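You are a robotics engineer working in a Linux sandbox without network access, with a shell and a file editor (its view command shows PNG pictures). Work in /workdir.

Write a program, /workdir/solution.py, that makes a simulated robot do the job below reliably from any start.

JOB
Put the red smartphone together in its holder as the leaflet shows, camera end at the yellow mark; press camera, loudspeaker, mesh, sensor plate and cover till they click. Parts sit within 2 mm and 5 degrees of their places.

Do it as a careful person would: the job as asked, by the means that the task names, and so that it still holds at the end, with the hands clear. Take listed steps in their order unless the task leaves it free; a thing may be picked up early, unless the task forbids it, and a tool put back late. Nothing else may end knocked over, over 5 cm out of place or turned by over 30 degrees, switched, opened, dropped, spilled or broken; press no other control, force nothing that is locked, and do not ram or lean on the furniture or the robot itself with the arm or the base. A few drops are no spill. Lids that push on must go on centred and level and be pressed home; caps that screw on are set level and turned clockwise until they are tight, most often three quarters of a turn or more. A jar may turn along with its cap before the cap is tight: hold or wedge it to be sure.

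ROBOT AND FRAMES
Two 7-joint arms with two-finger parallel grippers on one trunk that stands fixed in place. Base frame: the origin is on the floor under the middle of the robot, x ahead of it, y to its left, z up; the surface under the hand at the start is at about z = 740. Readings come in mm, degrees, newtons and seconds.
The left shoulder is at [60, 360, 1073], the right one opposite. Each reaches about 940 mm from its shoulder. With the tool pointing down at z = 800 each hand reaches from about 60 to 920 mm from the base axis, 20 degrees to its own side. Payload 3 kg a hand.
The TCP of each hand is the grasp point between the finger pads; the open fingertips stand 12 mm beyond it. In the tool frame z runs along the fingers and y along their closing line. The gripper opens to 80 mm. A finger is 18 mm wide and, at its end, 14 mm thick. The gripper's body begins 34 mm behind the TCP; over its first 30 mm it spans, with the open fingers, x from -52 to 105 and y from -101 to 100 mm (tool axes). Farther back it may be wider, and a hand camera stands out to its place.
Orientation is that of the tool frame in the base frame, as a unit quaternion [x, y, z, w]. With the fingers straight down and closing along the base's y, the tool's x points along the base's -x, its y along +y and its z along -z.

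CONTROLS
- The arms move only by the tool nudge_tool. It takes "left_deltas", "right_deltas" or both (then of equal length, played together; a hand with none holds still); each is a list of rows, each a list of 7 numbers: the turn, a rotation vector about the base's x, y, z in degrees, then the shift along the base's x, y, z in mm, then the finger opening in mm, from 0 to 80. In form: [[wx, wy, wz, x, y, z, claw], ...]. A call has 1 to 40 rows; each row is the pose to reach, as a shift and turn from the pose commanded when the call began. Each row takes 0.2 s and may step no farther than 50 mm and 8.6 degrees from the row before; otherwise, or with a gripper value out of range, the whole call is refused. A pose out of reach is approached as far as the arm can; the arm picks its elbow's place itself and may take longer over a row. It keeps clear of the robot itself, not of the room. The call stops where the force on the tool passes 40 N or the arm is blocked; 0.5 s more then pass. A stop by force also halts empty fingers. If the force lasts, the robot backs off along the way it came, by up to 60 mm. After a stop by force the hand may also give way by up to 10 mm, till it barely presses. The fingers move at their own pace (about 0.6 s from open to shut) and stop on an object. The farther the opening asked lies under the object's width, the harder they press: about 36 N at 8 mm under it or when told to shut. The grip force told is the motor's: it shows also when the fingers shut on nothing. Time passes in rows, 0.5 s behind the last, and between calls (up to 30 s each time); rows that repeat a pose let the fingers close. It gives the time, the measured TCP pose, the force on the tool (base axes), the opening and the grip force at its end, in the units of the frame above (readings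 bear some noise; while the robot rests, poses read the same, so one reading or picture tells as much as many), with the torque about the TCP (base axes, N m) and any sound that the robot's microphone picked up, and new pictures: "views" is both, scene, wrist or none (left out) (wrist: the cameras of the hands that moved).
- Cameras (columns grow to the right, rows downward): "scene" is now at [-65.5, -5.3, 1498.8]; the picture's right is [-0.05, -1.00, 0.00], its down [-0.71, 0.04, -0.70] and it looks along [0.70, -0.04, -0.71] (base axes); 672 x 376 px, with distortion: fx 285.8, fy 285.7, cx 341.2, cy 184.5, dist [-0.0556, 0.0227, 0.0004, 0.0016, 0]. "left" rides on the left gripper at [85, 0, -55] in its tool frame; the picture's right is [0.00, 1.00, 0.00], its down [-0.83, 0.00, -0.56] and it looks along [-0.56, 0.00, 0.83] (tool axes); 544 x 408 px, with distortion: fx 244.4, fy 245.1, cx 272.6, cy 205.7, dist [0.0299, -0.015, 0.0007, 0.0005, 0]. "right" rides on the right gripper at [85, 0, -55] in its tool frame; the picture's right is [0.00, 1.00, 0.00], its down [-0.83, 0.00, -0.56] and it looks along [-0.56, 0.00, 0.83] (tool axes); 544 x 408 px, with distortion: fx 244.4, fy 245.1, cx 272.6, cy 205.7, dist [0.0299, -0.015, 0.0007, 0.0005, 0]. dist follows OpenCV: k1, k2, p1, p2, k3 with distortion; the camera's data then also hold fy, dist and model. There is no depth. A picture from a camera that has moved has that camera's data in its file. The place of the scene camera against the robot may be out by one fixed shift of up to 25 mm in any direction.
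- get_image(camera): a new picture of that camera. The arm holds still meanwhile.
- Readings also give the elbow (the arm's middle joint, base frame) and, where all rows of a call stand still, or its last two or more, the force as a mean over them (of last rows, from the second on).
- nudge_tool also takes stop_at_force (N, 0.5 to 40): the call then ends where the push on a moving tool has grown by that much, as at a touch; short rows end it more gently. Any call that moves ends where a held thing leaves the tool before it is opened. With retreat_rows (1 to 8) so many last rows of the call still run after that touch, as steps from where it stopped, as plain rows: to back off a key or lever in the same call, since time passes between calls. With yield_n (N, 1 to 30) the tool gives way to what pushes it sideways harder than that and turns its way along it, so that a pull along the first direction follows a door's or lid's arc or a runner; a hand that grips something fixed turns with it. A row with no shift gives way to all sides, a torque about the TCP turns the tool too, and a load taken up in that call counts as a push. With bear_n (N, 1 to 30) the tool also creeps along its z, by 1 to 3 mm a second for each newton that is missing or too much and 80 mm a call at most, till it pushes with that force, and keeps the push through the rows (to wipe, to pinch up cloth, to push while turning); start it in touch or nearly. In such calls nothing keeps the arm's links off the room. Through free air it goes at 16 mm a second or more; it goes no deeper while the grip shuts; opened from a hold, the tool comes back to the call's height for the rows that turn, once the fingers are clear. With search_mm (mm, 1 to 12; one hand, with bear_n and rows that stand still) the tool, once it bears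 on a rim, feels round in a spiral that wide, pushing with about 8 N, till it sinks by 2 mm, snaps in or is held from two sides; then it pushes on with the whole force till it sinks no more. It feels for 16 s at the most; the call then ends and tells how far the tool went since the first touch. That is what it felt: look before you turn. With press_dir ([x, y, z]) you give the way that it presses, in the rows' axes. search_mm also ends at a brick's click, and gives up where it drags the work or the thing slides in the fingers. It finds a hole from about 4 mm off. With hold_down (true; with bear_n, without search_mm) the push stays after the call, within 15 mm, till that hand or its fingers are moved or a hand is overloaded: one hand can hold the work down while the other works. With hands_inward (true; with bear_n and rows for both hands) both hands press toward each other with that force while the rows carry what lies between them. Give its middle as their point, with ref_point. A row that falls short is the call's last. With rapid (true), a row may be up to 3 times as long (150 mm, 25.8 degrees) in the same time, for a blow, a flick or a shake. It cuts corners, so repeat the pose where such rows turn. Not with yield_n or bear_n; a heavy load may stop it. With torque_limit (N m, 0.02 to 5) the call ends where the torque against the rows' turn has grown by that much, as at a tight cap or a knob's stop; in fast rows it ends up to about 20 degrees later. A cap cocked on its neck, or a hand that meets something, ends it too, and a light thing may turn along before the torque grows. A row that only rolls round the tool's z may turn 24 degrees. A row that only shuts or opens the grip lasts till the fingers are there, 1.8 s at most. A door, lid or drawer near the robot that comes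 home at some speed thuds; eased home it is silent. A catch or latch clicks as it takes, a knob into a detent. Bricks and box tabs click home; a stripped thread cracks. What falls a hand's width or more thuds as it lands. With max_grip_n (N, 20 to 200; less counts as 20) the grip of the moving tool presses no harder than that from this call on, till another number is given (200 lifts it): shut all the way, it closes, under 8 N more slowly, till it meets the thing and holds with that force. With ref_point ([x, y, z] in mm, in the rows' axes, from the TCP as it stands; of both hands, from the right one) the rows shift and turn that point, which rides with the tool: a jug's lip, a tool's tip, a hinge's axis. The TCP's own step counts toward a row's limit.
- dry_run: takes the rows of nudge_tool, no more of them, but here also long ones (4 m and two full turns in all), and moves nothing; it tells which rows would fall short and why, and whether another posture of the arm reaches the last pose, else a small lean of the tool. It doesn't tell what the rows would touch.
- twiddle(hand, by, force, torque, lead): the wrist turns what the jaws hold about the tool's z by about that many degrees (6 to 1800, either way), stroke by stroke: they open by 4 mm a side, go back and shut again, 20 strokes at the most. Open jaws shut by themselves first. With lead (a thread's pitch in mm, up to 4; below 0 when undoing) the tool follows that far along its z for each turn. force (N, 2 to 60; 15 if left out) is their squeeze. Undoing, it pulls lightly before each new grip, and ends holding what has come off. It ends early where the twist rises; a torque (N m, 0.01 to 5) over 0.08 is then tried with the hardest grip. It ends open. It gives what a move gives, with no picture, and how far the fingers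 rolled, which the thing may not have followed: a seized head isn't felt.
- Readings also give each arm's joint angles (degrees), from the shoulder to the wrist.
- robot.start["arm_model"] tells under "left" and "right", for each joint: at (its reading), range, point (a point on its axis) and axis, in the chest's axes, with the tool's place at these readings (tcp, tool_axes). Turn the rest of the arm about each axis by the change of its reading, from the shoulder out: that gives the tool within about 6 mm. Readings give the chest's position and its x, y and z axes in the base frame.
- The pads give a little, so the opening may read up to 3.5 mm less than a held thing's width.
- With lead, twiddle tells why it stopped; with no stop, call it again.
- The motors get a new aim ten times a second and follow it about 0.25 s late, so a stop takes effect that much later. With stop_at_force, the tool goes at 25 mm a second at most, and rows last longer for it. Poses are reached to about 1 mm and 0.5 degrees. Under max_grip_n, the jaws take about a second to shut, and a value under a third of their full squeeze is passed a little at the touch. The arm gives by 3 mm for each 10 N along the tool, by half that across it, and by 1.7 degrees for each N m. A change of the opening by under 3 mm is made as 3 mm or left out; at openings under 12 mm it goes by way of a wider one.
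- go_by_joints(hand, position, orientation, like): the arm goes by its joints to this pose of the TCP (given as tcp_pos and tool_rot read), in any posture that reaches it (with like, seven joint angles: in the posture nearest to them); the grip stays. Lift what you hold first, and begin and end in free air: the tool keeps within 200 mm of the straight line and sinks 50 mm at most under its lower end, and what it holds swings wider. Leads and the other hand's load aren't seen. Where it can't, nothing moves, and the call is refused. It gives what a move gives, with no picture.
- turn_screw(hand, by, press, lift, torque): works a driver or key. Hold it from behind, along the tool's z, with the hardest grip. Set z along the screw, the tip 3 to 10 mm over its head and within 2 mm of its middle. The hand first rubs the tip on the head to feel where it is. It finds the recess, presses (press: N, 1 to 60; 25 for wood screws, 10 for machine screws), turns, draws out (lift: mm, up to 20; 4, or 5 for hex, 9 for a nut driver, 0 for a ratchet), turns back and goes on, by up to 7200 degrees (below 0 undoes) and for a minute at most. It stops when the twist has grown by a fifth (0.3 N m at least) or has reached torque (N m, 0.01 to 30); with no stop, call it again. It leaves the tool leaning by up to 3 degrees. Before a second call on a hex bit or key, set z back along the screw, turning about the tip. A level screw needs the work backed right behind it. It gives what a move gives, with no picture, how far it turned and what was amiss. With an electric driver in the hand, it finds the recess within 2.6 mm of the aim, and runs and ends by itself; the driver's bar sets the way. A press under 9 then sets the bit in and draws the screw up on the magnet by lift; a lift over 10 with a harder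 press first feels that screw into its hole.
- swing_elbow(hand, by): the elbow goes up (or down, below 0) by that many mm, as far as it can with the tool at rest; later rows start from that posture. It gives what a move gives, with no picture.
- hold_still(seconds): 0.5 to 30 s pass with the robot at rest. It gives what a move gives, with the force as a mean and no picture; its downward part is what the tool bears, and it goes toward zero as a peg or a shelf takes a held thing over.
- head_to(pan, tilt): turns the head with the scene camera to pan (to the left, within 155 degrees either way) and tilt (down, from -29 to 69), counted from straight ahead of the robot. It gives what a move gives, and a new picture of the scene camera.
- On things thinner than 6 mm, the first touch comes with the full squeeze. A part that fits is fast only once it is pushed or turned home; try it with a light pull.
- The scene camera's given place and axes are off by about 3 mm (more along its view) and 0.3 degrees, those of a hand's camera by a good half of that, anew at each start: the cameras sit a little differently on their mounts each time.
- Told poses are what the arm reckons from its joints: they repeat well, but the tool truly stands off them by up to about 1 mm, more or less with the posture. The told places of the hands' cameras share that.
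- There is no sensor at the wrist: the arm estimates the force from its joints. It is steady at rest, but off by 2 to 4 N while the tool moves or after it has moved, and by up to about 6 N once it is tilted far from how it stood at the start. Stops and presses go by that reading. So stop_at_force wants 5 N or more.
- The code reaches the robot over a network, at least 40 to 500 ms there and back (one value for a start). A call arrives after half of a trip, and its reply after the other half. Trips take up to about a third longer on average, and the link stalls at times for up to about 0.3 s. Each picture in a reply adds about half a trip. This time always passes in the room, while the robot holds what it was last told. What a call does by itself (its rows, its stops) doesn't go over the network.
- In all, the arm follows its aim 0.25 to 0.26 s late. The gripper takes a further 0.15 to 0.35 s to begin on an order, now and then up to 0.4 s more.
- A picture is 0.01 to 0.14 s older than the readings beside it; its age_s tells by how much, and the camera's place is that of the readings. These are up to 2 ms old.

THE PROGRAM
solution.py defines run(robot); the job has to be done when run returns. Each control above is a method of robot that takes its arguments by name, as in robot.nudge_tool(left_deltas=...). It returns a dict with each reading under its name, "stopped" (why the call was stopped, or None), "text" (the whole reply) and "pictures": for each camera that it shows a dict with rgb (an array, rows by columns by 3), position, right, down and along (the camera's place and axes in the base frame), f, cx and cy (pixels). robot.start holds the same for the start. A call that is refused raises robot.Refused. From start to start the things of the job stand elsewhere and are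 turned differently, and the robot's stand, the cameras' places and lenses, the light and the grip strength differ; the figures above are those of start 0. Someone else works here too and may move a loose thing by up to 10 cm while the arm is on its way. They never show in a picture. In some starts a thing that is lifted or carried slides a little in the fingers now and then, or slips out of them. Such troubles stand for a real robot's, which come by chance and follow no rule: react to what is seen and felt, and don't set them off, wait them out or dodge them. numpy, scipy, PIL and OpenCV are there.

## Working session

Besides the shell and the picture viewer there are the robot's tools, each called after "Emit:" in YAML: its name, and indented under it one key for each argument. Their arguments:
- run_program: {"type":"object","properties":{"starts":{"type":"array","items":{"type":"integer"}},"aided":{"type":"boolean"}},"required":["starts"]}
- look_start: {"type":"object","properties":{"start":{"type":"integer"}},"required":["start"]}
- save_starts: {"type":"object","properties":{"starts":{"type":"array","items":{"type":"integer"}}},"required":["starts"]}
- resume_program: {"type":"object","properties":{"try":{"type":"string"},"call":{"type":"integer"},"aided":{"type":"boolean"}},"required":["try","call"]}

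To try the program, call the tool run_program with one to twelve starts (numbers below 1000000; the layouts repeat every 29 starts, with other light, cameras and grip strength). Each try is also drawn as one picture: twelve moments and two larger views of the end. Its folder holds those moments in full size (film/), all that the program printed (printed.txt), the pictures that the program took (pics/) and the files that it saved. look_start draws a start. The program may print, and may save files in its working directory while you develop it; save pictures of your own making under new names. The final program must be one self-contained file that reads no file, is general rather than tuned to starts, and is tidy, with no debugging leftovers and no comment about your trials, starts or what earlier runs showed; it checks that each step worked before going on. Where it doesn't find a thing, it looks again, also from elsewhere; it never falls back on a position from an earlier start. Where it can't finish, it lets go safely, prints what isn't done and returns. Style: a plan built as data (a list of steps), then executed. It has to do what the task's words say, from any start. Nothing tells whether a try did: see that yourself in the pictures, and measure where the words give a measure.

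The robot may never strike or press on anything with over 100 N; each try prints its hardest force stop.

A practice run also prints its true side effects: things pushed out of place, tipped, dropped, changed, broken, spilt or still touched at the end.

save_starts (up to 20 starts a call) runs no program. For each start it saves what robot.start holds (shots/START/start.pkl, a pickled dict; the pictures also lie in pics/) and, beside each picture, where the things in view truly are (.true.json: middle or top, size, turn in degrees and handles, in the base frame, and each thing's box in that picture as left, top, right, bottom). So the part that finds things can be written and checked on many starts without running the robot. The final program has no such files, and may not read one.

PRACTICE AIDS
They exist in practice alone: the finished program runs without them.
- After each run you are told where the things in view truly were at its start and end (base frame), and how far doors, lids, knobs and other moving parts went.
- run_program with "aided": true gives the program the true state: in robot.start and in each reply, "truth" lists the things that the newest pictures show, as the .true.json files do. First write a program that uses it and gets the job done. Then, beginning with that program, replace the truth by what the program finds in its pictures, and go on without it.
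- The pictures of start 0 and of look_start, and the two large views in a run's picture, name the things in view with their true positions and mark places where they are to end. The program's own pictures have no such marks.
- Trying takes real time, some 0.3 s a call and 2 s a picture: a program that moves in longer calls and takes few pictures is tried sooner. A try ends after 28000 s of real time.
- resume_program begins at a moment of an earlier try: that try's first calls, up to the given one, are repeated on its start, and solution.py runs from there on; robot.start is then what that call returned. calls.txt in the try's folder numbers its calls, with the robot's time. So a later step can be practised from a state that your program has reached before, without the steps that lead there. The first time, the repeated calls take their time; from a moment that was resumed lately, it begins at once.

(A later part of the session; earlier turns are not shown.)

```bash
cd /workdir && cat src/a_head.py src/c_arm.py src/d_plan.py
```

```text
"""Assemble the red smartphone in its holder, in the order of the leaflet.

Every thing is known as a small 3-D model. A thing is found by drawing its model
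into the hand camera's picture and moving it till drawing and picture agree. Each
part is measured where it lies, again in the fingers over its place, and once more
after it has been let go.

Units are mm, degrees and newtons; poses are 4 x 4 matrices in the base frame.
A thing's own axes: y toward the phone's camera end, x to the right of that, z up
from its foot.
"""
from collections import namedtuple
from contextlib import suppress
from functools import cache, cached_property
from itertools import product

import cv2
import numpy as np
from scipy import fft
from scipy.spatial.transform import Rotation

inv = np.linalg.inv


# ---------------------------------------------------------------- poses

def move(shift=(0, 0, 0), turn=(0, 0, 0)):
    """The pose with this shift and this rotation vector."""
    pose = np.eye(4)
    pose[:3, :3] = Rotation.from_rotvec(np.array(turn, float), degrees=True).as_matrix()
    pose[:3, 3] = shift
    return pose


def level(place, yaw=0.0):
    return move(place, (0, 0, yaw))


def turn_of(pose):
    return Rotation.from_matrix(pose[:3, :3]).as_rotvec(degrees=True)


def gap_between(a, b):
    """Shift and turn from pose a to pose b, in the axes of a."""
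    step = inv(a) @ b
    return np.r_[step[:3, 3], turn_of(step)]


def yaw_of(pose):
    return np.degrees(np.arctan2(pose[1, 0] - pose[0, 1], pose[0, 0] + pose[1, 1]))


def heading(vector):
    return np.degrees(np.arctan2(vector[1], vector[0]))


def tilt_of(pose):
    return np.degrees(np.arccos(np.clip(pose[2, 2], -1, 1)))


def wrap(angle):
    return (angle + 180) % 360 - 180


def raised(pose, by):
    return move((0, 0, by)) @ pose


def carry(pose, points):
    return np.asarray(points, float) @ pose[:3, :3].T + pose[:3, 3]


# ---------------------------------------------------------------- models

COLOURS = {
    'black': (24, 25, 28), 'soot': (16, 17, 20), 'slate': (36, 37, 42), 'grey': (90, 88, 95),
    'silver': (135, 132, 136), 'white': (160, 157, 162), 'glass': (25, 26, 38),
    'orange': (120, 72, 40), 'gold': (150, 115, 62), 'brass': (115, 78, 35),
    'green': (32, 70, 50), 'moss': (20, 42, 32), 'navy': (22, 32, 55), 'blue': (30, 46, 80),
    'yellow': (150, 128, 42), 'red': (100, 30, 38), 'rose': (112, 45, 58), 'flank': (50, 55, 60),
    'ink': (112, 110, 113), 'print': (141, 138, 143)}


def outline(x, y, width, length, radius, z):
    """Corners of a level rectangle with rounded corners."""
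    radius = min(radius, width / 2 - 1e-3, length / 2 - 1e-3)
    arc = np.radians([0, 22.5, 45, 67.5, 90] if radius > 0 else [45])
    return [[x + sx * (width / 2 - radius) + radius * np.cos(a + k * np.pi / 2),
             y + sy * (length / 2 - radius) + radius * np.sin(a + k * np.pi / 2), z]
            for k, (sx, sy) in enumerate([(1, 1), (-1, 1), (-1, -1), (1, -1)]) for a in arc]


def block(x, y, width, length, radius, z0, z1, top, side=None):
    """A block as patches: each is a colour and the corners of a convex body."""
    foot, lid = (outline(x, y, width, length, radius, z) for z in (z0, z1))
    return [(colour, corners) for colour, corners in ((side, foot + lid), (top, lid)) if colour]


def disc(x, y, diameter, z0, z1, top, side=None):
    return block(x, y, diameter, diameter, diameter, z0, z1, top, side)


def wall(x, y, width, length, z0, z1, peak):
    """A black wall whose top slopes up to a ridge."""
    inset = min(width, length) - 0.01
    return [('black', outline(x, y, width, length, 0, z0) + outline(x, y, width, length, 0, z1)
             + outline(x, y, width - inset, length - inset, 0, peak))]


Box = namedtuple('Box', 'pose size')    # the pose is that of its top


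def box_round(patches):
    corners = np.vstack([corners for _, corners in patches])
    low, high = corners.min(axis=0), corners.max(axis=0)
    return Box(move((*(low + high)[:2] / 2, high[2])), (high - low)[:2])


class Model:
    """A thing's size (width, length, height), its patches, lowest first, and boxes round its blocks."""

    def __init__(self, size, blocks, symmetric=False, glossy=False):
        self.size, self.symmetric = np.array(size, float), symmetric
        self.tint = np.eye(3, dtype=np.float32) - 0.27 * glossy    # takes most of the brightness out of a colour
        self.patches = [(colour, np.array(corners, float)) for block in blocks for colour, corners in block]
        heights = np.vstack([corners for _, corners in self.patches])[:, 2]
        self.foot, self.top = heights.min(), heights.max()
        self.blocks, self.boxes = blocks, [box_round(block) for block in blocks]
        self.small = self.size[:2].min() < 30       # it may roll over when it falls
        self.roll, self.upright, self.markings = 0, np.eye(4), []

    @cache
    def rolled(self, roll):
        """The thing on its side (90) or on its back (180), with its long side along y."""
        turn = move(turn=(0, roll, 0)) @ level((0, 0, 0), 90 * (self.size[0] > self.size[1]))
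        size = np.abs(turn[:3, :3] @ self.size)
        upright = raised(turn @ move((0, 0, -self.size[2] / 2)), size[2] / 2)
        blocks = []
        for patches in self.blocks:
            if np.ptp(np.array(patches[0][1])[:, 2]) > 0:
                body = carry(upright, patches[0][1])
                blocks.append([(patches[0][0], body), (patches[-1][0], body[body[:, 2] > body[:, 2].max() - 0.4])])
        other = Model(size, sorted(blocks, key=lambda block: block[1][1][:, 2].max()), self.symmetric and roll == 180)
        other.roll, other.upright = roll, upright
        # What stands out from its face is seen from one side only, with the colours of top and flank swapped.
        other.markings = [(colour, carry(upright, corners)) for patches in self.blocks[1:] if roll == 90
                          for (colour, _), (_, corners) in zip(reversed(patches), patches)]
        return other


SIDES = (-1, 1)
FLOOR = 3.0                 # the pockets' floor over the frame's foot
RIDGE = 1.8                 # the pockets' walls over their floor
HOLDER_TOP = 12.0           # over the table
MAT_TOP = 3.0
PLINTH_TOP = 10.0


def pocket_wall(x, y, width, length):
    return wall(x, y, width, length, FLOOR, FLOOR + 0.6, FLOOR + RIDGE)


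MODELS = {
    'holder': Model((110.8, 158.8, 0.0), [
        block(0, 0, 110.8, 158.8, 5, -HOLDER_TOP, 0, 'blue', 'flank'),
        block(0, 73.8, 30.1, 7.1, 0, 0, 0.1, 'yellow'),
        *[disc(46 * a, 68 * b, 5.9, 0, 1, 'white') for a in SIDES for b in SIDES],
        *[wall(x * a, y * b, *size, 0, 4.7, 8.3) for a in SIDES for b in SIDES
          for x, y, size in ((31.9, 58.5, (4.8, 17.8)), (25.4, 65.0, (17.8, 4.8)))]]),
    'frame': Model((58.0, 124.0, FLOOR), [
        block(0, 0, 58, 124, 8.1, 0, 1.6, 'slate', 'flank'),
        block(0, 0, 54.4, 120.6, 6.2, 1.6, FLOOR, 'grey', 'slate'),
        block(-9, -9.7, 22, 40, 0, FLOOR, FLOOR, 'soot'),
        block(14, -9.7, 7, 54, 0, FLOOR, FLOOR, 'orange'),
        *[pocket_wall(0, 59.65 * a, 44, 1.1) for a in SIDES],
        *[pocket_wall(26.65 * a, 0, 1.1, 110) for a in SIDES],
        *[pocket_wall(0, y, 53.3, 2) for y in (44.5, 19.7, -39.1)],
        *[pocket_wall(25.4 * a, 32.1, 2, 24.8) for a in SIDES],
        *[pocket_wall(x, 52.1, 2, 15.1) for x in (-0.3, 13.85)],
        pocket_wall(0.3, -49.4, 2, 20.5)]),
    'camera': Model((23.8, 12.8, 4.4), [
        block(0, 0, 23.8, 12.8, 3.5, 0, 4.4, 'black', 'soot'),
        disc(5.5, 0, 6.6, 4.4, 6.6, 'silver', 'flank'), disc(-5.5, 0, 9.4, 4.4, 6.6, 'silver', 'flank'),
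        disc(5.5, 0, 3.5, 6.6, 6.6, 'glass'), disc(-5.5, 0, 6.4, 6.6, 6.6, 'glass')]),
    'earpiece': Model((11.4, 12.8, 5.0), [
        block(0, 0, 11.4, 12.8, 1, 0, 5, 'silver', 'flank'),
        block(0, 0, 2.9, 8.9, 1.2, 5, 5, 'soot')], True),
    'motor': Model((10.4, 12.8, 5.0), [
        block(0, 0, 10.4, 12.8, 3.3, 0, 5, 'gold', 'flank'),
        disc(0, 0, 7.2, 5, 5, 'brass'), disc(0, 0, 5.8, 5, 5, 'gold')], True),
    'loudspeaker': Model((24.0, 18.2, 4.0), [
        block(0, 0, 23.9, 18.1, 3.4, 0, 4, 'slate', 'black'),
        block(0, -4.15, 19, 4.4, 0, 4, 4, 'soot'),
        *[block(0, -4.15 + 3.85 * a, 17.9, 0.9, 0, 4, 4.3, None, 'black') for a in SIDES],
        *[block(10.9 * a, -4.15, 0.9, 5.4, 0, 4, 4.3, None, 'black') for a in SIDES],
        block(0, 4.47, 14.75, 6.7, 0.3, 4, 4.85, 'silver', 'flank')]),
    'mesh': Model((20.0, 5.8, 3.0), [
        block(0, 0, 20, 5.8, 1.35, 0, 3, 'black', 'soot'),
        *[block(2.38 * k, 0, 1.4, 2.6, 0, 3, 3, 'grey') for k in range(-3, 4)]], True),
    'port board': Model((24.6, 18.2, 4.0), [
        block(0, 0, 24.6, 18.2, 3.2, 0, 1.1, 'moss', 'moss'),
        block(0, 5.43, 22.2, 7.25, 0, 1.1, 3.8, 'green', 'moss'),
        block(-6.36, -5.2, 6.1, 7.3, 0.8, 1.1, 3.9, 'black', 'soot'),
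        block(4, -5.2, 9.05, 7.4, 1.2, 1.1, 4.1, 'silver', 'flank'),
        block(3, 5.4, 10.1, 3.2, 0.4, 3.8, 4.3, 'gold')]),
    'main board': Model((48.0, 22.0, 3.5), [
        block(0, 0, 48, 22, 0.8, 0, 1, 'navy', 'navy'),
        block(4.37, 3, 9, 9, 0, 1, 1.5, 'soot', 'soot'),
        block(18.35, 0, 11.15, 19.3, 0.5, 1, 3.5, 'orange', 'slate'),
        block(-13.9, 0, 20.25, 19.3, 0.5, 1, 3.5, 'silver', 'flank')]),
    'sensor plate': Model((51.4, 22.0, 2.2), [
        *[block(25.2 * a, 0, 1, 20.2, 0, -2, 0, None, 'black') for a in SIDES],
        block(0, 0, 51.4, 22, 1.4, 0, 2.2, 'slate', 'black'),
        block(-19.14, 0, 3.57, 16.2, 0, 2.2, 2.2, 'orange'), block(-12, 0, 13, 3.57, 0, 2.2, 2.2, 'orange'),
        block(0, 0, 12.2, 14.2, 5.05, 2.2, 2.65, 'white')]),
    'battery': Model((51.4, 56.0, 5.6), [
        block(0, 0, 51.4, 56, 1.4, 0, 5.6, 'white', 'silver'),
        block(-11.15, 14, 20.3, 2.8, 0, 5.6, 5.6, 'ink'), block(-0.5, 7.3, 41.6, 2.4, 0, 5.6, 5.6, 'print'),
        *[block(-2.2, 0.6 - 3.24 * k, 38.3, 1.4, 0, 5.6, 5.6, 'print') for k in range(7)],
        block(0, 24.9, 51.4, 6.2, 0, 5.6, 5.6, 'orange')]),
    'cover': Model((58.0, 124.0, 9.8), [
        block(0, 0, 58, 124, 8.1, 0, 9.8, 'red', 'flank'),
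        disc(-19, 52.3, 9, 9.8, 9.8, 'black'), disc(-8, 52.3, 6.2, 9.8, 9.8, 'black'),
        block(0, 31.7, 10.8, 14, 4.6, 9.8, 9.8, 'rose')], glossy=True),
}

TIP = 12.0                  # fingertips beyond the TCP
FINGER_WIDTH = 18.0
FINGER_THICK = 14.0
DOWN = move(turn=(0, 180, 0))   # fingers straight down, hand camera on the robot's side
TIPS = move((0, 0, TIP)) @ DOWN  # tool to the point between the fingertips; its z runs back up the fingers


def finger_model(gap):
    """The black pads and the metal behind them, from the point between the fingertips."""
    def patch(colour, side, xs, profile):
        return colour, [[x, side * (gap / 2 + y), z] for x in xs for y, z in profile]

    near, far, low, high = -9.1, 9.95, 2.95, 16.75
    fingers = []
    for a in SIDES:
        pad = patch('black', a, (near, far), [(0.7, low), (9.3, low), (9.3, high), (0.7, high)])
        dome = patch('black', a, (near + 3.6, far - 3.6), [(0, 0.65), (0, 19.05)])
        fingers.append([patch('silver', a, [near], [(7, low), (14, low), (14.15, high), (7, high)]),
                        patch('white', a, (near, far), [(7.3, high), (18.3, high + 9)]),
                        ('black', pad[1] + dome[1]),
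                        patch('slate', a, (near, far), [(0.7, high), (9.3, high)])])
    return Model((FINGER_WIDTH, gap + 2 * FINGER_THICK, high), fingers)


# ---------------------------------------------------------------- arms

TABLE = 740.0
HOVER = TABLE + 27          # the hand and its load pass over everything at this height
TRAVEL = TABLE + 33
ROW_SHIFT, ROW_TURN = 45.0, 8.0     # the longest step of one row
CARRY_SHIFT = 25.0
WRIST_BACK, WRIST_SIDE = 219.0, 88.0    # the wrist, from the fingertips
STRETCH = 712.0                         # the wrist's reach from the shoulder
YAW_RANGE = {'left': (-200, 110), 'right': (-110, 200)}  # from the direction in which the arm points
ELBOW_ROOM = 240.0          # round the parked hand

Thing = namedtuple('Thing', 'model pose')


class Trouble(Exception):
    """A move that went wrong; the step has to be begun again."""


class Impasse(Exception):
    """A reason why the job cannot be finished."""


def lean_and_yaw(tips):
    """The fingers' lean from upright, as a rotation vector in the hand's own axes, and their yaw."""
    axis = np.cross(tips[2, :3], [0, 0, 1])
    lean = axis / (np.linalg.norm(axis) + 1e-12) * tilt_of(tips)
    return lean, yaw_of(tips @ move(turn=-lean))


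def underside(model):
    width, length = model.size[:2] / 2
    return np.array(list(product(np.linspace(-width, width, 9), np.linspace(-length, length, 17), [model.foot])))


@cache
def hand_points(opening, inner=0):
    """Points on the fingers, which shut by inner mm each, and on the underside of the gripper's body."""
    fingers = product(np.linspace(-9, 9, 7), np.linspace(-inner, FINGER_THICK, 8), (0, 12), SIDES)
    body = product((-105, -50, 0, 52), range(-100, 101, 25), [46])
    return np.array([[x, a * (opening / 2 + y), z] for x, y, z, a in fingers] + list(body))


class Arm:
    """One arm, steered by the pose of the point between its fingertips."""

    def __init__(self, robot, side):
        self.robot, self.side = robot, side
        start = robot.start
        self.shoulder = (np.array(start['chest position'])
                         + np.array(start['arm_model'][side]['point'][1]) @ np.array(start['chest axes']))
        self.rest = level((500, 1.22 * self.shoulder[1], TABLE + 240))
        self.heard_click = False
        self.note(start)
        self.aim, self.opening = self.tips, 80.0     # as last commanded
        self.load = None                             # the part in the fingers: its model and its pose there
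        self.mount = inv(self.tips) @ told_camera(start['pictures'][side])

    def note(self, reply):
        def reading(name):
            return np.array(reply[f'{self.side}_{name}'], float)

        tool = move(reading('tcp_pos'), Rotation.from_quat(reading('tool_rot')).as_rotvec(degrees=True))
        self.reply, self.tips = reply, tool @ TIPS
        self.gap, self.squeeze = float(reading('grip_width')), float(reading('finger_force'))
        self.heard_click |= any(sound in reply['text'].partition('heard')[2] for sound in ('snap', 'click'))

    def wrist_yaw(self, tips):
        """The yaw of this pose as the wrist would count it, and how far that is inside the wrist's range."""
        low, high = heading(carry(tips, (0, 0, WRIST_BACK)) - self.shoulder) + np.array(YAW_RANGE[self.side])
        middle = (low + high) / 2
        offset = wrap(lean_and_yaw(tips)[1] - middle)
        return middle + offset, high - middle - abs(offset)

    def overreach(self, tips):
        shoulder = carry(inv(tips), self.shoulder)
        return np.hypot(shoulder[2] - WRIST_BACK, np.hypot(*shoulder[:2]) - WRIST_SIDE) - STRETCH

    def reaches(self, tips):
        apart = np.linalg.norm(tips[:2, 3] - self.rest[:2, 3] * (1, -1)) > ELBOW_ROOM
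        return apart and self.overreach(tips) <= 0 and self.wrist_yaw(tips)[1] >= 0

    def drawn_in(self, tips):
        """The pose, moved toward the shoulder if it is out of reach."""
        home = (self.shoulder - tips[:3, 3]) * (1, 1, 0)
        return move(1.1 * max(0, self.overreach(tips)) * home / np.linalg.norm(home)) @ tips

    def clear(self, tips, opening, height):
        """The pose, raised if need be till the hand and its load are above the height."""
        lowest = carry(tips, hand_points(round(opening)))[:, 2].min()
        if self.load:
            lowest = min(lowest, carry(tips @ self.load.pose, underside(self.load.model))[:, 2].min())
        return raised(tips, max(0, height - lowest))

    def line(self, start, end, step=ROW_SHIFT):
        """Poses from start to end, the wrist turning the way that it can."""
        a, b = (np.r_[pose[:3, 3], lean_and_yaw(pose)[0], self.wrist_yaw(pose)[0]] for pose in (start, end))
        shift, turn = np.linalg.norm(b[:3] - a[:3]), np.linalg.norm(b[3:6] - a[3:6]) + abs(b[6] - a[6])
        step = min(step, CARRY_SHIFT) if self.load else step
        count = int(np.ceil(max(shift / step + turn / 20, turn / ROW_TURN, 1)))
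        poses = [level(p[:3], p[6]) @ move(turn=p[3:6]) for p in np.linspace(a, b, count + 1)[1:]]
        return poses if turn < 10 else [self.drawn_in(pose) for pose in poses]

    def play(self, poses, opening=None, **options):
        """Run through the poses; ends early where the robot stops the call."""
        self.opening = self.opening if opening is None else float(np.clip(opening, 0, 80))
        while poses:
            now, rows = self.aim @ inv(TIPS), []
            for self.aim in poses[:40]:
                tool = self.aim @ inv(TIPS)
                rows.append([*turn_of(tool @ inv(now)), *(tool[:3, 3] - now[:3, 3]), self.opening])
                if np.linalg.norm(rows[-1][:3]) > 150:
                    break
            poses = poses[len(rows):]
            try:
                self.note(self.robot.nudge_tool(**{f'{self.side}_deltas': np.round(rows, 3).tolist()},
                                                **{k: v for k, v in options.items() if k != 'views' or not poses}))
            except self.robot.Refused as refusal:
                self.aim = self.tips
                raise Trouble(f'a move was refused ({refusal})') from refusal
            # The robot does not tell its commanded pose; the arm scatters round it by half a millimetre.
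            miss = gap_between(self.aim, self.tips)
            lost = self.reply['stopped'] or np.abs(miss[:3]).max() > 2 or np.abs(miss[3:]).max() > 0.8
            self.aim = self.tips if lost else self.aim @ move(0.25 * miss[:3])
            if self.reply['stopped'] or np.abs(miss).max() > 4:
                break
            poses = poses and self.line(self.aim, poses[0])[:-1] + poses

    def go(self, *stations, opening=None, step=ROW_SHIFT, rest=0, **options):
        """Move through free air, from station to station."""
        for _ in range(3):
            poses = [self.aim]
            for station in stations:
                if np.abs(gap_between(poses[-1], station)).max() > 0.8:
                    poses += self.line(poses[-1], station, step) + [station]
            self.play(poses[1:-1] + [stations[-1]] * (1 + rest), opening, **options)
            if (stop := self.reply['stopped']):
                if self.load and 'left the tool' in stop:       # it fell some way back from where the hand has stopped
                    back = (poses[0] - self.tips)[:3, 3] * (1, 1, 0)
                    fallen = move(back * 30 / max(30, np.linalg.norm(back))) @ self.tips @ self.load.pose
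                    self.load = Thing(self.load.model, inv(self.tips) @ fallen)
                if self.load or 'left the tool' not in stop:    # shut fingers that leave a part are no loss
                    raise Trouble(f"the {self.side} arm {stop.split(';')[0]}")
                continue
            miss = np.abs(gap_between(self.tips, stations[-1])).max()
            if miss < 2:
                return
            if miss > 20:
                break
            stations = stations[-1:]
        raise Trouble(f'the {self.side} arm fell short')

    def grip(self, opening, **options):
        self.play([self.aim] * 5, opening, **options)

    def settle(self, target, tolerance):
        """Come down onto the target till the arm happens to stop close to it; False if the hand is held up."""
        poses = self.line(self.aim, target, 3.0)
        for slack in np.linspace(1, 2, 10):
            self.play(poses + [target], stop_at_force=12)
            miss = gap_between(target, self.tips)[:3]
            if self.reply['stopped'] or miss[2] > 1.1:
                return False
            if (np.abs(miss) < slack * np.array(tolerance)).all():
                break
            poses = [raised(target, 2.5), target]
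        return True

    def shot(self):
        pictures = self.reply.get('pictures') or {}
        if self.side not in pictures:
            pictures = self.robot.get_image(camera=self.side)['pictures']
        return Shot(pictures[self.side], self.tips @ self.mount, self.tips, self.gap)

    def calibrate(self, shots):
        """Shift the camera on its mount till the open fingers appear where they are; gives the shots set right."""
        for blurs in (ROUGH, FINE):
            own = [Shot(shot.picture, self.mount, np.eye(4), shot.gap) for shot in shots]
            seen = fit(own, finger_model(shots[0].gap), np.eye(4), [20, 20, 20, 0, 0, 0], held=True, blurs=blurs)
            self.mount = inv(seen.pose) @ self.mount
        return [Shot(shot.picture, shot.tips @ self.mount, shot.tips, shot.gap) for shot in shots]


# ---------------------------------------------------------------- the plan

# seat: the part's place on the frame (the frame's own is in the holder).
# across: the fingers take it by its sides, else by its ends.
# offset: how far off its middle they take it, to clear its neighbours and the holder's brackets.
# height: the fingertips over its foot.  hinge: how far its far edge is tipped up as it is set in.
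Step = namedtuple('Step', 'part seat across offset height hinge clicks')
PLAN = [
    Step('frame', (0, 0, 0), True, 0, 0.4, 0, False),
    Step('camera', (-13.7, 52.3, FLOOR), False, 6.7, 2.0, 0, True),
    Step('earpiece', (6.8, 52.3, FLOOR), False, 0, 2.2, 0, False),
    Step('motor', (20.5, 52.3, FLOOR), False, 1.8, 2.8, 7, False),
    Step('loudspeaker', (13.7, -49.6, FLOOR), False, -6.7, 1.8, 0, True),
    Step('mesh', (13.7, -53.75, FLOOR + 4), False, -3, 1.2, 0, True),
    Step('port board', (-13.4, -49.6, FLOOR), False, 6, 1.8, 0, False),
    Step('main board', (0, 32.1, FLOOR), True, 0, 1.6, 0, False),
    Step('sensor plate', (0, 32.1, FLOOR + 3.6), True, 0, -0.8, 0, True),
    Step('battery', (0, -9.7, FLOOR), True, 0, 2.5, 0, False),
    Step('cover', (0, 0, 1.6), True, 0, 4.2, 0, True),
]
FRAME, COVER = PLAN[0], PLAN[-1]
LOOSE_UNDER_COVER = ('earpiece', 'motor', 'port board', 'battery')

LOWEST_EDGE = 8.8           # of a leaning finger, from its middle
LEANS = range(-15, 36, 5)   # about the closing line; below 0 the camera goes down
SWINGS = (0, -10, 10, -20, 20)
BRACKETS_BEGIN = 39.0       # fingers farther than this from the frame's middle meet the holder's brackets
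BACK_OF_BENCH = 170.0       # behind the holder's middle, where the leaflet leans
BENCH = np.array([(-295.0, -215.0), (420.0, BACK_OF_BENCH)])    # round the holder, which is screwed to it
SPARE_PLACES = sorted(product(range(-180, 181, 30), range(-175, 76, 25)), key=lambda p: np.hypot(p[0], p[1] + 125))
DETOUR = 100.0              # the cost of laying a part down to take it again
TOPPLE = 36.0               # the lean at which a part that stands on edge falls over
MEETING = np.array([600.0, 0.0, TABLE + 160])   # where a part passes from hand to hand
TRIES = 14

# hold: the fingertips' pose on the part.  swing: how far the closing fingers turn the part.
# direct: the part can be put into its seat, or be righted, like this.
Way = namedtuple('Way', 'cost hold across width swing direct')
# tips: the fingertips' pose as the part is taken.  way: None for a fingertip on its top.
# hinge: None if the part has to be laid down and taken anew.
Grip = namedtuple('Grip', 'arm tips opening way hinge')


@cache
def assembled(steps):
    """The parts of these steps in their seats, as one thing."""
    blocks = [[(colour, np.add(corners, step.seat)) for colour, corners in block]
              for step in PLAN if step in steps for block in MODELS[step.part].blocks]
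    return Model(MODELS['frame'].size, blocks)


@cache
def ways_to_hold(step, model):
    """The ways of taking a part between the fingers, the best first."""
    ways = []
    for across in (True, False):
        width, length = model.size[[0, 1] if across else [1, 0]]
        offsets = np.array([0, -0.4, 0.4, -0.8, 0.8, -1, 1]) * min(length / 2 + 2, 48)
        low = model.foot + np.clip(model.size[2] - 4, 0.3, 1.5)
        if model.roll == 180:       # by one end, which leaves the other end to the other hand
            useful = product([a * (0.1 * length + FINGER_WIDTH / 2) for a in SIDES if across], [low], [0])
        elif model.roll == 90:      # by both ends, so that a lean of the hand topples it
            useful = product([] if across else [0], [low], (0, -5, -10))
        else:
            spots = offsets[np.abs(offsets) < BRACKETS_BEGIN] if length > 70 else [step.offset]
            useful = product(spots if across == step.across else [], [step.height], LEANS)
        kinds = [(*kind, True) for kind in useful] + list(product(offsets, [low], LEANS, [False]))
        for (offset, height, lean, direct), flip, swing in product(kinds if width < 70 else (), (0, 180), SWINGS):
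            height += 0.6 * LOWEST_EDGE * abs(np.sin(np.radians(lean)))    # a mere corner has to reach deeper
            upright = level((0, offset, height), flip + 90) if across else level((offset, 0, height), flip)
            cost = abs(lean) + 3 * abs(swing) + (0.2 * abs(offset) if direct else DETOUR + 25 * abs(offset) / length)
            cost += 15 * (model.roll == 90 and not flip)    # it would topple onto its face
            ways.append(Way(cost, upright @ move(turn=(0, lean, 0)), across, width, swing, direct))
    return sorted(ways, key=lambda way: way.cost)


def swung(way):
    """A part turned about the upright through the fingertips."""
    pivot = move(way.hold[:3, 3])
    return pivot @ level((0, 0, 0), way.swing) @ inv(pivot)


def hinged(model, angle):
    """A part tipped about its near edge."""
    edge = move((0, model.size[1] / 2, 0))
    return inv(edge) @ move(turn=(angle, 0, 0)) @ edge


def bite(model, pose, tips, across):
    """How far the pads reach down the part's sides, clear of its round corners, at the side where that is less."""
    width, length, height = model.size[[0, 1, 2] if across else [1, 0, 2]]
    spots = np.linspace(-1, 1, 41) * (length / 2 - 2.5)
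    edges = [[(a * width / 2, t, height) if across else (t, a * width / 2, height) for t in spots] for a in SIDES]
    edges = carry(inv(tips) @ pose, edges)
    return np.where(np.abs(edges[..., 0]) < 8, edges[..., 2], 0).max(axis=1).min()


class Obstacles:
    """Upright boxes that the hand and its load have to keep out of."""

    def __init__(self, boxes):
        self.frames = np.array([inv(flattened(box.pose))[:2] for box in boxes])
        self.halves = np.array([box.size / 2 for box in boxes])
        self.tops = np.array([box.pose[2, 3] for box in boxes])[:, None]

    def aside(self, points):
        """How far each point is beside each box."""
        within = self.frames[:, :, :3] @ points.T + self.frames[:, :, 3:]
        return (np.abs(within) - self.halves[:, :, None]).max(axis=1)

    def lift(self, points, ground):
        """How far the points have to rise to pass over the ground and the boxes; below 0 if they may sink."""
        over_boxes = (self.tops - points[:, 2])[self.aside(points) < 0.7]
        return 0.3 + over_boxes.max(initial=ground - points[:, 2].min())

    def clearance(self, points):
        """How far the points keep aside from the boxes that they are not above; 6 mm is plenty."""
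        return self.aside(points)[points[:, 2] < self.tops].min(initial=6)


def edge_lift(model, pose):
    """How far its tilt lifts a thing's edges over its middle, across and along."""
    return np.abs(pose[2, :2]) * model.size[:2] / 2


def flattened(pose, height=None):
    return level((*pose[:2, 3], pose[2, 3] if height is None else height), yaw_of(pose))


def steadied(model, pose):
    """The pose without those tilts that are too slight to be told from none."""
    lean, yaw = lean_and_yaw(pose)
    return level(pose[:3, 3], yaw) @ move(turn=lean * np.r_[edge_lift(model, pose)[::-1] > 0.9, 0])
```

```bash
cd /workdir && sed -n 1,420p src/e_job.py
```

```text
# ---------------------------------------------------------------- the job

def say(*words):
    pass


class Job:
    """The arms, and what has been seen of the things on the bench."""

    def __init__(self, robot):
        self.robot = robot
        self.arms = [Arm(robot, 'left'), Arm(robot, 'right')]
        self.arm = self.arms[0]     # the arm at work; the other one is parked
        self.holder = None          # the pose of the holder, and of the phone in it
        self.seated = set()         # the steps that are done
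        self.upset = set()          # the steps whose part has had a mishap
        self.first_shots = []       # the bench as it was laid out
        self.sightings = {}         # for each step its part's likely places in the last survey
        self.last_seen = {}
        self.stands = {}            # the blocks on which the parts were laid out
        self.firm_stands = set()    # those of them that were measured closely
        self.failed = []            # moves that did not work on the part as it lies

    # ------------------------------------------------------------ moving

    def park(self, arm):
        self.travel(arm, arm.rest, height=TABLE + 70)

    def by_turns(self):
        return sorted(self.arms, key=lambda arm: arm is not self.arm)

    def travel(self, arm, tips, opening=None, height=None, **options):
        """Up, over and down; a wide turn is made well away from the leaflet."""
        if arm is not self.arm:
            self.park(self.arm)
            self.arm = arm
        way, stations = gap_between(arm.aim, tips), [arm.aim, tips]
        turning = np.linalg.norm(way[3:]) > 30
        if turning:
            back = self.holder[:3, 1]
            stations[1:1] = [arm.drawn_in(move(-back * max(0, (pose[:3, 3] - self.holder[:3, 3]) @ back - 40)) @ pose)
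                             for pose in stations]
        height = height or (TRAVEL if turning or np.linalg.norm(way[:3]) > 80 else HOVER)
        span = max(arm.gap, opening or 0)
        arm.go(*[arm.clear(pose, span, height) for pose in stations], tips, opening=opening, **options)

    def look(self, arm, tips, **options):
        self.travel(arm, tips, views='wrist', **options)
        return arm.shot()

    def overhead(self, arm, tips, model, pose, opening):
        """The hand, turned as at tips, with its camera over a thing; it leans toward the shoulder where it must."""
        turn = move(turn=turn_of(tips))
        ahead = 65 - np.abs(pose[:3, :3].T @ tips[:3, 0]) @ model.size / 2
        home = np.cross([0, 0, 1], arm.shoulder - pose[:3, 3])
        for lean in range(0, 36, 3):
            view = move(pose[:3, 3], lean * home / np.linalg.norm(home)) @ turn @ move((ahead, 0, 24))
            view = arm.clear(view, opening, HOVER + 4)
            if arm.reaches(view):
                return view
        return arm.clear(raised(tips, 40), opening, HOVER)

    # ------------------------------------------------------------ the holder and the phone in it

    def find_holder(self):
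        model, height = MODELS['holder'], TABLE + HOLDER_TOP
        pictures = self.robot.start['pictures']
        for pan in (0, 25, -25, None):
            shot = Shot(pictures['scene'], told_camera(pictures['scene']))
            for lead in spot([(shot, (680, 0))], model, height, 330):
                if lead.score > 0.2 and self.confirm_holder(lead.pose):
                    return
            if pan is not None:
                self.park(self.arm)
                pictures = self.robot.head_to(pan=pan, tilt=45)['pictures']
        raise Impasse('the holder was not found')

    def confirm_holder(self, guess):
        model = MODELS['holder']
        arm = min(self.arms, key=lambda arm: np.linalg.norm(arm.shoulder - guess[:3, 3]))
        shot = self.look(arm, arm.drawn_in(level(guess[:3, 3] + (-60, 0, 130))))
        near = spot([(shot, guess[:2, 3])], model, guess[2, 3], 50, detail=3)
        if near[0].score < 0.25:
            return False
        ends = [fit([shot], model, near[0].pose @ level((0, 0, 0), flip), [5, 5, 0, 0, 0, 5], blurs=ROUGH)
                for flip in (0, 180)]
        say('holder', near[0].score, [(desc(end.pose), round(end.score, 2)) for end in ends])
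        self.holder = max(ends, key=lambda end: end.score).pose
        return True

    def calibrate(self, arm):
        """Set the hand camera right by its own fingers, then measure the holder with it."""
        shots = [self.look(arm, level(self.holder[:3, 3] + (-back, 0.3 * arm.shoulder[1], 133)), opening=80)
                 for back in (130, 60)]
        self.see_phone(arm.calibrate(shots), [])

    def over_holder(self, pose, margin=0):
        return bool((np.abs(carry(inv(self.holder), pose[:3, 3])[:2]) < MODELS['holder'].size[:2] / 2 + margin).all())

    def seat(self, step):
        return self.holder @ move(step.seat)

    def on_bench(self, pose):
        place = carry(inv(self.holder), pose[:3, 3])[:2]
        return bool(((BENCH[0] < place) & (place < BENCH[1])).all())

    def overhang(self, model, pose):
        """How much nearer than 20 mm a part would come to an edge of the bench."""
        points = carry(inv(self.holder) @ pose, underside(model))[:, :2]
        return max(0, 20 - (points - BENCH[0]).min(), 20 - (BENCH[1] - points).min())

    def at_seat(self, step, thing):
        off = gap_between(self.seat(step), thing.pose)
        return not thing.model.roll and np.abs(off[:3]).max() < 4 and abs(off[5]) < 12

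    def sits(self, step, thing):
        """Whether the part is down in its place; two fruitless moves leave less of a margin to the task's limits."""
        shift, turn = (1.4, 3.5) if len(self.failed) < 2 else (1.8, 4.7)
        off = gap_between(self.seat(step), thing.pose)
        proud = off[2] + edge_lift(*thing).sum()
        if self.at_seat(step, thing): say('  SITS?', off, 'proud', round(proud, 2))
        return (self.at_seat(step, thing) and np.abs(off[:2]).max() < shift and abs(off[5]) < turn
                and proud < (2.8 if step.clicks else 1.45))

    def phone(self):
        """The holder and what has been put into it, lowest first."""
        return [Thing(MODELS['holder'], self.holder)] + [
            Thing(MODELS[step.part], self.seat(step)) for step in PLAN if step in self.seated]

    def phone_pose(self, shots, in_front):
        """The phone as these pictures show it; where it is missing or hidden, its holder stands for it."""
        holder, *parts = self.phone()
        if parts and not any(model is MODELS[COVER.part] for model, _ in in_front):
            model, behind, before = assembled(frozenset(self.seated)), [holder], in_front
        else:
            model, behind, before = holder.model, [], parts + in_front
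        return fit(shots, model, self.holder, [2, 2, 1, 0, 0, 2], behind, before, blurs=QUICK).pose

    def see_phone(self, shots, in_front):
        self.holder = self.phone_pose(shots, in_front)
        say('  phone', 0, desc(self.holder))

    # ------------------------------------------------------------ finding a part

    def loose(self, but=None):
        """The parts that still lie about, where they were sighted."""
        return [Thing(MODELS[step.part], self.sightings[step][0])
                for step in PLAN if step is not but and step not in self.seated and self.sightings[step]]

    def survey(self, turn=0):
        """Picture the bench from a raster of places, each turn from other ones, and look for all loose parts."""
        shift_x, shift_y, height, lean = [(0, 0, 133, 0), (-60, 60, 100, -15), (50, -50, 110, 0)][turn % 3]
        views = []
        for arm in self.by_turns():
            for x, y in ((90, -130), (230, -130), (230, 0), (90, 0)):
                place = (-np.sign(arm.shoulder[1]) * (x + shift_x), y + shift_y, height)
                tips = arm.drawn_in(self.holder @ level(place, 90) @ move(turn=(0, lean, 0)))
                if arm.reaches(tips):
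                    views.append((self.look(arm, tips, opening=80), carry(tips, (15, 0, -height))))
        leads = []
        for step in (step for step in PLAN if step not in self.seated):
            model, height = MODELS[step.part], TABLE + PLINTH_TOP * (step is not COVER)
            spotted = spot(views, model, height, 120 + model.size[1] / 2)
            for pose, score, shot in spotted:
                if score > max(0.2, 0.6 * spotted[0].score) and self.on_bench(pose):
                    pose, score = fit([shot], model, pose, [3, 3, 0, 0, 0, 8], blurs=ROUGH[2:-1])
                    leads += [(score - 0.3 * self.over_holder(pose), step, pose)] * int(score > 0.2)
        self.sightings = {step: [] for step in PLAN}
        for _, step, pose in sorted(leads, key=lambda lead: -lead[0]):
            taken = self.sightings[step] + [thing.pose for thing in self.loose(but=COVER)]
            if all(np.linalg.norm(pose[:2, 3] - other[:2, 3]) > 15 for other in taken):
                self.sightings[step].append(pose)
                if len(self.sightings[step]) < 3: say('  sighted', step.part, desc(pose)[[0, 1, 5]].round(), round(_, 2))
        return [shot for shot, _ in views]

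    def get_to_know_bench(self):
        self.first_shots = self.survey()
        for step, poses in self.sightings.items():
            if poses:
                self.last_seen[step] = Thing(MODELS[step.part], poses[0])
            if poses and step is not COVER:
                self.stands[step] = Box(poses[0], 0.8 * MODELS[step.part].size[:2] + 4)

    def changes(self, step, shots):
        """Places where something new has turned up since the first survey, the plainest first."""
        found = []
        for shot in shots:
            earlier = min(self.first_shots, key=lambda other: np.linalg.norm(other.camera - shot.camera))
            for lead in surprises(shot, earlier, self.phone() + self.loose(step), TABLE + 5):
                ray = shot.camera[:3, 3] - lead.pose[:3, 3]
                higher = move(ray / ray[2] * HOLDER_TOP) @ lead.pose
                found.append(Fit(higher, 0.7 * lead.score) if self.over_holder(higher) else lead)
        places = []
        for pose, _ in sorted(found, key=lambda lead: -lead.score):
            if self.on_bench(pose) and all(np.linalg.norm(pose[:2, 3] - other[:2, 3]) > 20 for other in places):
                places.append(level(pose[:3, 3], yaw_of(self.holder)))
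                say('  change', desc(pose)[:3].round(), round(_, 2))
        return places

    def leads(self, step):
        """How a part may lie, the likeliest first; the bench is pictured anew when the guesses run out."""
        if step in self.last_seen:
            yield self.last_seen[step]
        self.upset.add(step)
        for turn in range(4):
            changes, sightings = self.changes(step, self.survey(turn)), self.sightings[step]
            for pose in changes[:1] + sightings[:1] + changes[1:6] + sightings[1:turn + 2] + [self.seat(step)]:
                yield Thing(MODELS[step.part], pose)

    def find(self, step):
        """The part as it lies; a small one has many look-alikes, so at first it has to match well."""
        for misses, guess in enumerate(self.leads(step)):
            say('lead', desc(guess.pose), 0)
            least = max(0.36, 0.42 - 0.005 * misses) if guess.model.small else 0.2
            if (thing := self.examine(step, self.facing(*guess), least)):
                self.last_seen[step] = thing
                return thing
        raise Impasse(f'the {step.part} was not found')

    def scenery(self, step, shot, place):
        """The known things round a place, lowest first; a lost part must not be mistaken for one of them."""
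        things = self.phone() if self.over_holder(place, 40) else []
        for model, pose in self.loose(step) if step in self.upset else ():
            if np.linalg.norm(pose[:2, 3] - place[:2, 3]) < 25 + model.size.max() / 2:
                found = fit([shot], model, pose, [3, 3, 3, 0, 0, 6], blurs=ROUGH)
                things += [Thing(model, found.pose)] * int(found.score > 0.35)
        return things

    def postures(self, step):
        """The part's model; after a mishap a small part may also lie on its back or on its side."""
        model = MODELS[step.part]
        return [model, model.rolled(180), model.rolled(90)] if step in self.upset and model.small else [model]

    def recognise(self, step, shot, guess):
        """The posture and pose that best suit the picture near the guess, and their score."""
        found, behind = [(0, None)], self.scenery(step, shot, guess.pose)

        def consider(model, start, spread):
            pose, score = fit([shot], model, start, spread, behind, blurs=ROUGH)
            say('  spot', model.roll, desc(pose), round(score, 2))
            found.append((score - 0.02 * bool(model.roll), Thing(model, pose)))

        def best():
            return max(found, key=lambda one: one[0])

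        consider(*guess, [3, 3, 0, 4, 4, 8])
        if 0 < best()[0] < 0.7:     # a row of slots also matches a slot or two off
            model, pose = best()[1]
            nearby = [pose @ move((x, 0, 0)) for x in (-4.8, -2.4, 2.4, 4.8)]
            consider(model, best_of([shot], model, nearby, behind), [3, 3, 0, 4, 4, 8])
        for n, height in enumerate((guess.pose[2, 3], TABLE + MAT_TOP, TABLE + 17)):
            if best()[0] > 0.55 and (n > 0 or self.at_seat(step, guess)):
                break
            wide = n > 0 and step in self.upset and guess.model.small   # it may have bounced away
            for model in self.postures(step):
                leads = spot([(shot, guess.pose[:2, 3])], model, height, 60 if wide else 25, detail=2, count=1 + wide)
                for lead, flip in product(leads, (0,) if model.symmetric else (0, 180)):
                    consider(model, lead.pose @ level((0, 0, 0), flip), [3, 3, 3, 6, 6, 8])
        return best()

    def facing(self, model, pose):
        """The part; of a symmetric one's two poses, the one that is turned more like its seat."""
        backward = model.symmetric and abs(wrap(yaw_of(pose) - yaw_of(self.holder))) > 100
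        return Thing(model, pose @ level((0, 0, 0), 180 * backward))

    def examine(self, step, thing, least):
        """Measure a part from above and from the side, with the hand that is to take it; None if it is not there."""
        if not (grip := self.choose(step, thing)):
            return None
        above = seen = None
        for _ in range(3):
            arm, tips, wide = grip.arm, grip.tips, min(80, (grip.way.width if grip.way else 50) + 30)
            shot = self.look(arm, self.overhead(arm, tips, *thing, wide), opening=wide)
            if self.over_holder(thing.pose):
                self.see_phone([shot], [thing])
            score, found = self.recognise(step, shot, Thing(thing.model, flattened(thing.pose)))
            say('  above', arm.side, found and found.model.roll, found and desc(found.pose), round(score, 2))
            if score < least - 0.07:
                break
            above, seen = shot, found
            tips = move(seen.pose[:3, 3] - thing.pose[:3, 3]) @ tips
            thing = self.facing(seen.model, flattened(seen.pose, thing.pose[2, 3]))
            better = self.choose(step, thing) or grip
            if better.arm is arm and (np.abs(gap_between(grip.tips, better.tips))[[0, 1, 5]] < (12, 12, 25)).all():
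                break
            grip = better
        if not seen:
            return None
        beside = self.look(arm, arm.drawn_in(arm.clear(move((0, 0, -40)) @ tips, wide, HOVER)))
        score, (model, pose) = self.triangulate(step, [above, beside], seen)
        say('  both', model.roll, desc(pose), round(score, 2), 'lift', edge_lift(model, pose).round(2))
        if score < least:
            return None
        thing = self.facing(model, pose)
        if self.at_seat(step, thing):
            return thing
        thing = Thing(model, steadied(*thing))
        on_stand = tilt_of(thing.pose) < 1 and abs(pose[2, 3] - TABLE - PLINTH_TOP) < 3 and not self.over_holder(pose)
        if on_stand and step is not COVER and step not in self.firm_stands | self.upset:
            # A thin part that is taken too high flips over, so the stand's known height sets a limit.
            thing = Thing(model, flattened(thing.pose, min(pose[2, 3], TABLE + PLINTH_TOP + 0.8)))
            self.stands[step] = Box(thing.pose, 0.8 * model.size[:2])
            self.firm_stands.add(step)
        return thing

    def triangulate(self, step, shots, thing):
        """The pose that suits both pictures, from one that suits the first, and its score."""
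        model, pose = thing
        if self.over_holder(pose, 40):
            self.see_phone(shots, [thing])
        if self.over_holder(pose):      # the two pictures have to agree on the phone
            shots = [shot.moved(self.holder @ inv(self.phone_pose([shot], [thing]))) for shot in shots]
        above, beside = shots
        behind = self.scenery(step, above, pose)
        top = carry(pose, (0, 0, model.size[2]))
        ray, starts = top - above.camera[:3, 3], [pose]
        if model.roll == 90:    # only the view from the side tells which way it faces
            starts += [level(top - (0, 0, model.size[2]), yaw_of(pose) + flip) for flip in (0, 180)]
        depths = [move(ray / ray[2] * (height - start[2, 3])) @ start
                  for start in starts for height in np.arange(TABLE, TABLE + 28, 1.5)]
        pose, score = fit(shots, model, best_of([beside], model, depths, behind), [2, 2, 2, 8, 8, 5], behind)
        if not model.small and score < 0.6:     # the ends of a large part can catch on the wrong edges
            start = best_of(shots, model, lengthwise(flattened(pose)), behind)
            other = fit(shots, model, start, [2, 2, 2, 8, 8, 5], behind)
            pose, score = other if other.score > score else (pose, score)
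        found = [(score, Thing(model, pose))]
        for other, flip in product(self.postures(step)[:2] if model.roll != 90 else (), (0, 180)):
            if other is not model or (flip and not model.symmetric):
                start = pose @ level((0, 0, 0), flip + 90 * (abs(other.size[0] - model.size[0]) > 0.1))
                turned = fit(shots, other, start, [1, 1, 0, 0, 0, 0], behind, blurs=(0.8, 0))
                say('  turned', other.roll, flip, round(turned.score, 3), 'was', round(score, 3))
                found.append((turned.score, Thing(other, turned.pose)))
        return max(found, key=lambda one: one[0])

    # ------------------------------------------------------------ choosing a grip

    def obstacles(self, step, pose):
        """What the fingers could meet near a part."""
        boxes = [Box(place @ box.pose, box.size) for model, place in self.phone() for box in model.boxes]
        boxes += [Box(raised(place, model.top + MAT_TOP), model.size[:2] + 4) for model, place in self.loose(step)]
        boxes += [stand for stand in self.stands.values() if np.linalg.norm(stand.pose[:3, 3] - pose[:3, 3]) > 5]
        return Obstacles(boxes)

    def awkwardness(self, arm, tips):
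        """A cost for a hand that turns its camera away from the robot, comes near the leaflet or is not at work."""
        points = carry(inv(self.holder) @ tips, hand_points(80))
        beyond = max(0, (points[:, 1] - 0.5 * points[:, 2]).max() - BACK_OF_BENCH)
        turned = abs(wrap(yaw_of(tips) - heading(tips[:3, 3] - arm.shoulder)))
        return 0.5 * beyond + turned / 30 + 3 * (arm is not self.arm)

    def choose(self, step, thing):
        """A grip on the part or, where there is none, a fingertip on its top."""
        return self.pinch(step, thing) or next(self.pokes(thing), None)

    def pokes(self, thing):
        """The ways in which shut fingers reach the top of a part, the most upright first."""
        point = carry(thing.pose, (0, 0, thing.model.top))
        for turn, aside, leans in product((0, 90, -90, 180), (0, -4, 4, -8, 8), ((0, -8, -15), range(20, 41, 5))):
            for arm, lean in product(self.by_turns(), leans):
                tips = (level(point, yaw_of(self.holder) + turn + (-90 if lean > 0 else 90)) @ move(turn=(0, lean, 0))
                        @ move((-LOWEST_EDGE * np.sign(lean), aside, 0)))
                if arm.reaches(tips) and self.awkwardness(arm, tips) < 20:
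                    yield Grip(arm, tips, 0, None, None)

    def pinch(self, step, thing, limit=np.inf):
        """The cheapest grip that is free of obstacles and within reach, at best at the part's seat too."""
        (model, pose), best = thing, None
        obstacles, lowest = self.obstacles(step, pose), carry(pose, underside(model))[:, 2].min()
        stances = [pose] + [flattened(pose, lowest - model.foot)] * int(tilt_of(pose) > 4)  # the hand may stay level
        for way, arm, stance in product(ways_to_hold(step, model), self.arms, stances):
            if way.cost >= limit:
                break
            if way.direct and stance is not pose:
                continue
            for cost, grip in self.grips(step, thing, way, arm, stance, obstacles, min(lowest, TABLE + MAT_TOP + 1)):
                if cost < limit and all(np.abs(gap_between(grip.tips, other)).max() > 3 for other in self.failed):
                    best, limit = grip, cost
        return best

    def grips(self, step, thing, way, arm, stance, obstacles, ground):
        """One way of holding a part, with a wide and a narrow opening, each with its cost."""
        model, squared = thing.model, stance @ swung(way)
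        planned = way.direct and not way.swing and self.at_seat(step, thing)    # the plan has left room for this grip

        def least_hinge(place, start):
            angles = [0] if way.across or model.roll else range(start, 11, 2)
            return next((angle for angle in angles if arm.reaches(place @ hinged(model, angle) @ way.hold)), None)

        if (tipped := least_hinge(squared, step.hinge * planned)) is None:
            return
        if way.swing and obstacles.clearance(carry(raised(squared, 2), underside(model))) < 0:
            return
        squared = squared @ hinged(model, tipped)
        tips, askew = squared @ way.hold, np.radians(abs(way.swing))
        hinge = None if not way.direct else 0 if model.roll else least_hinge(self.seat(step), step.hinge)
        cost = way.cost + self.awkwardness(arm, tips) + (DETOUR * way.direct if hinge is None else 0.7 * hinge)
        if planned:
            yield cost + 0.5 * tipped, Grip(arm, tips, way.width + 5, way, hinge)
            return
        for room in (7, 2.5):
            opening = min(80, round(way.width / np.cos(askew) + FINGER_WIDTH * np.tan(askew) + 2 * room))
            points = carry(tips, hand_points(opening, room))
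            lift = max(obstacles.lift(points, ground), -way.width * np.sin(np.radians(tipped)))
            depth = bite(model, thing.pose @ swung(way), raised(tips, lift), way.across)
            risk = (6 - obstacles.clearance(points + (0, 0, lift))) ** 2 + 300 * max(0, 1.75 - depth) + 3 * max(0, lift)
            if depth > 1:
                taken = way._replace(hold=inv(squared) @ raised(tips, lift))
                yield cost + 2 * tipped + 5 * (room < 7) + risk, Grip(arm, raised(tips, lift), opening, taken, hinge)

    # ------------------------------------------------------------ handling

    def in_hand(self, step, arm, shot, behind):
        """Measure the part in the fingers; they centre it and square it, but it may ride up or tip between them."""
        model, held = arm.load
        spread = [0.2, 0, 1.5, 2, 0, 0] if step.across else [0, 0.2, 1.5, 0, 2, 0]
        found = fit([shot], model, shot.tips @ held, spread, behind, held=True)
        if step.across and found.score < 0.45:  # a wide part's perspective tells whether it has slid along the pads
            start = best_of([shot], model, lengthwise(shot.tips @ held), behind, held=True)
```

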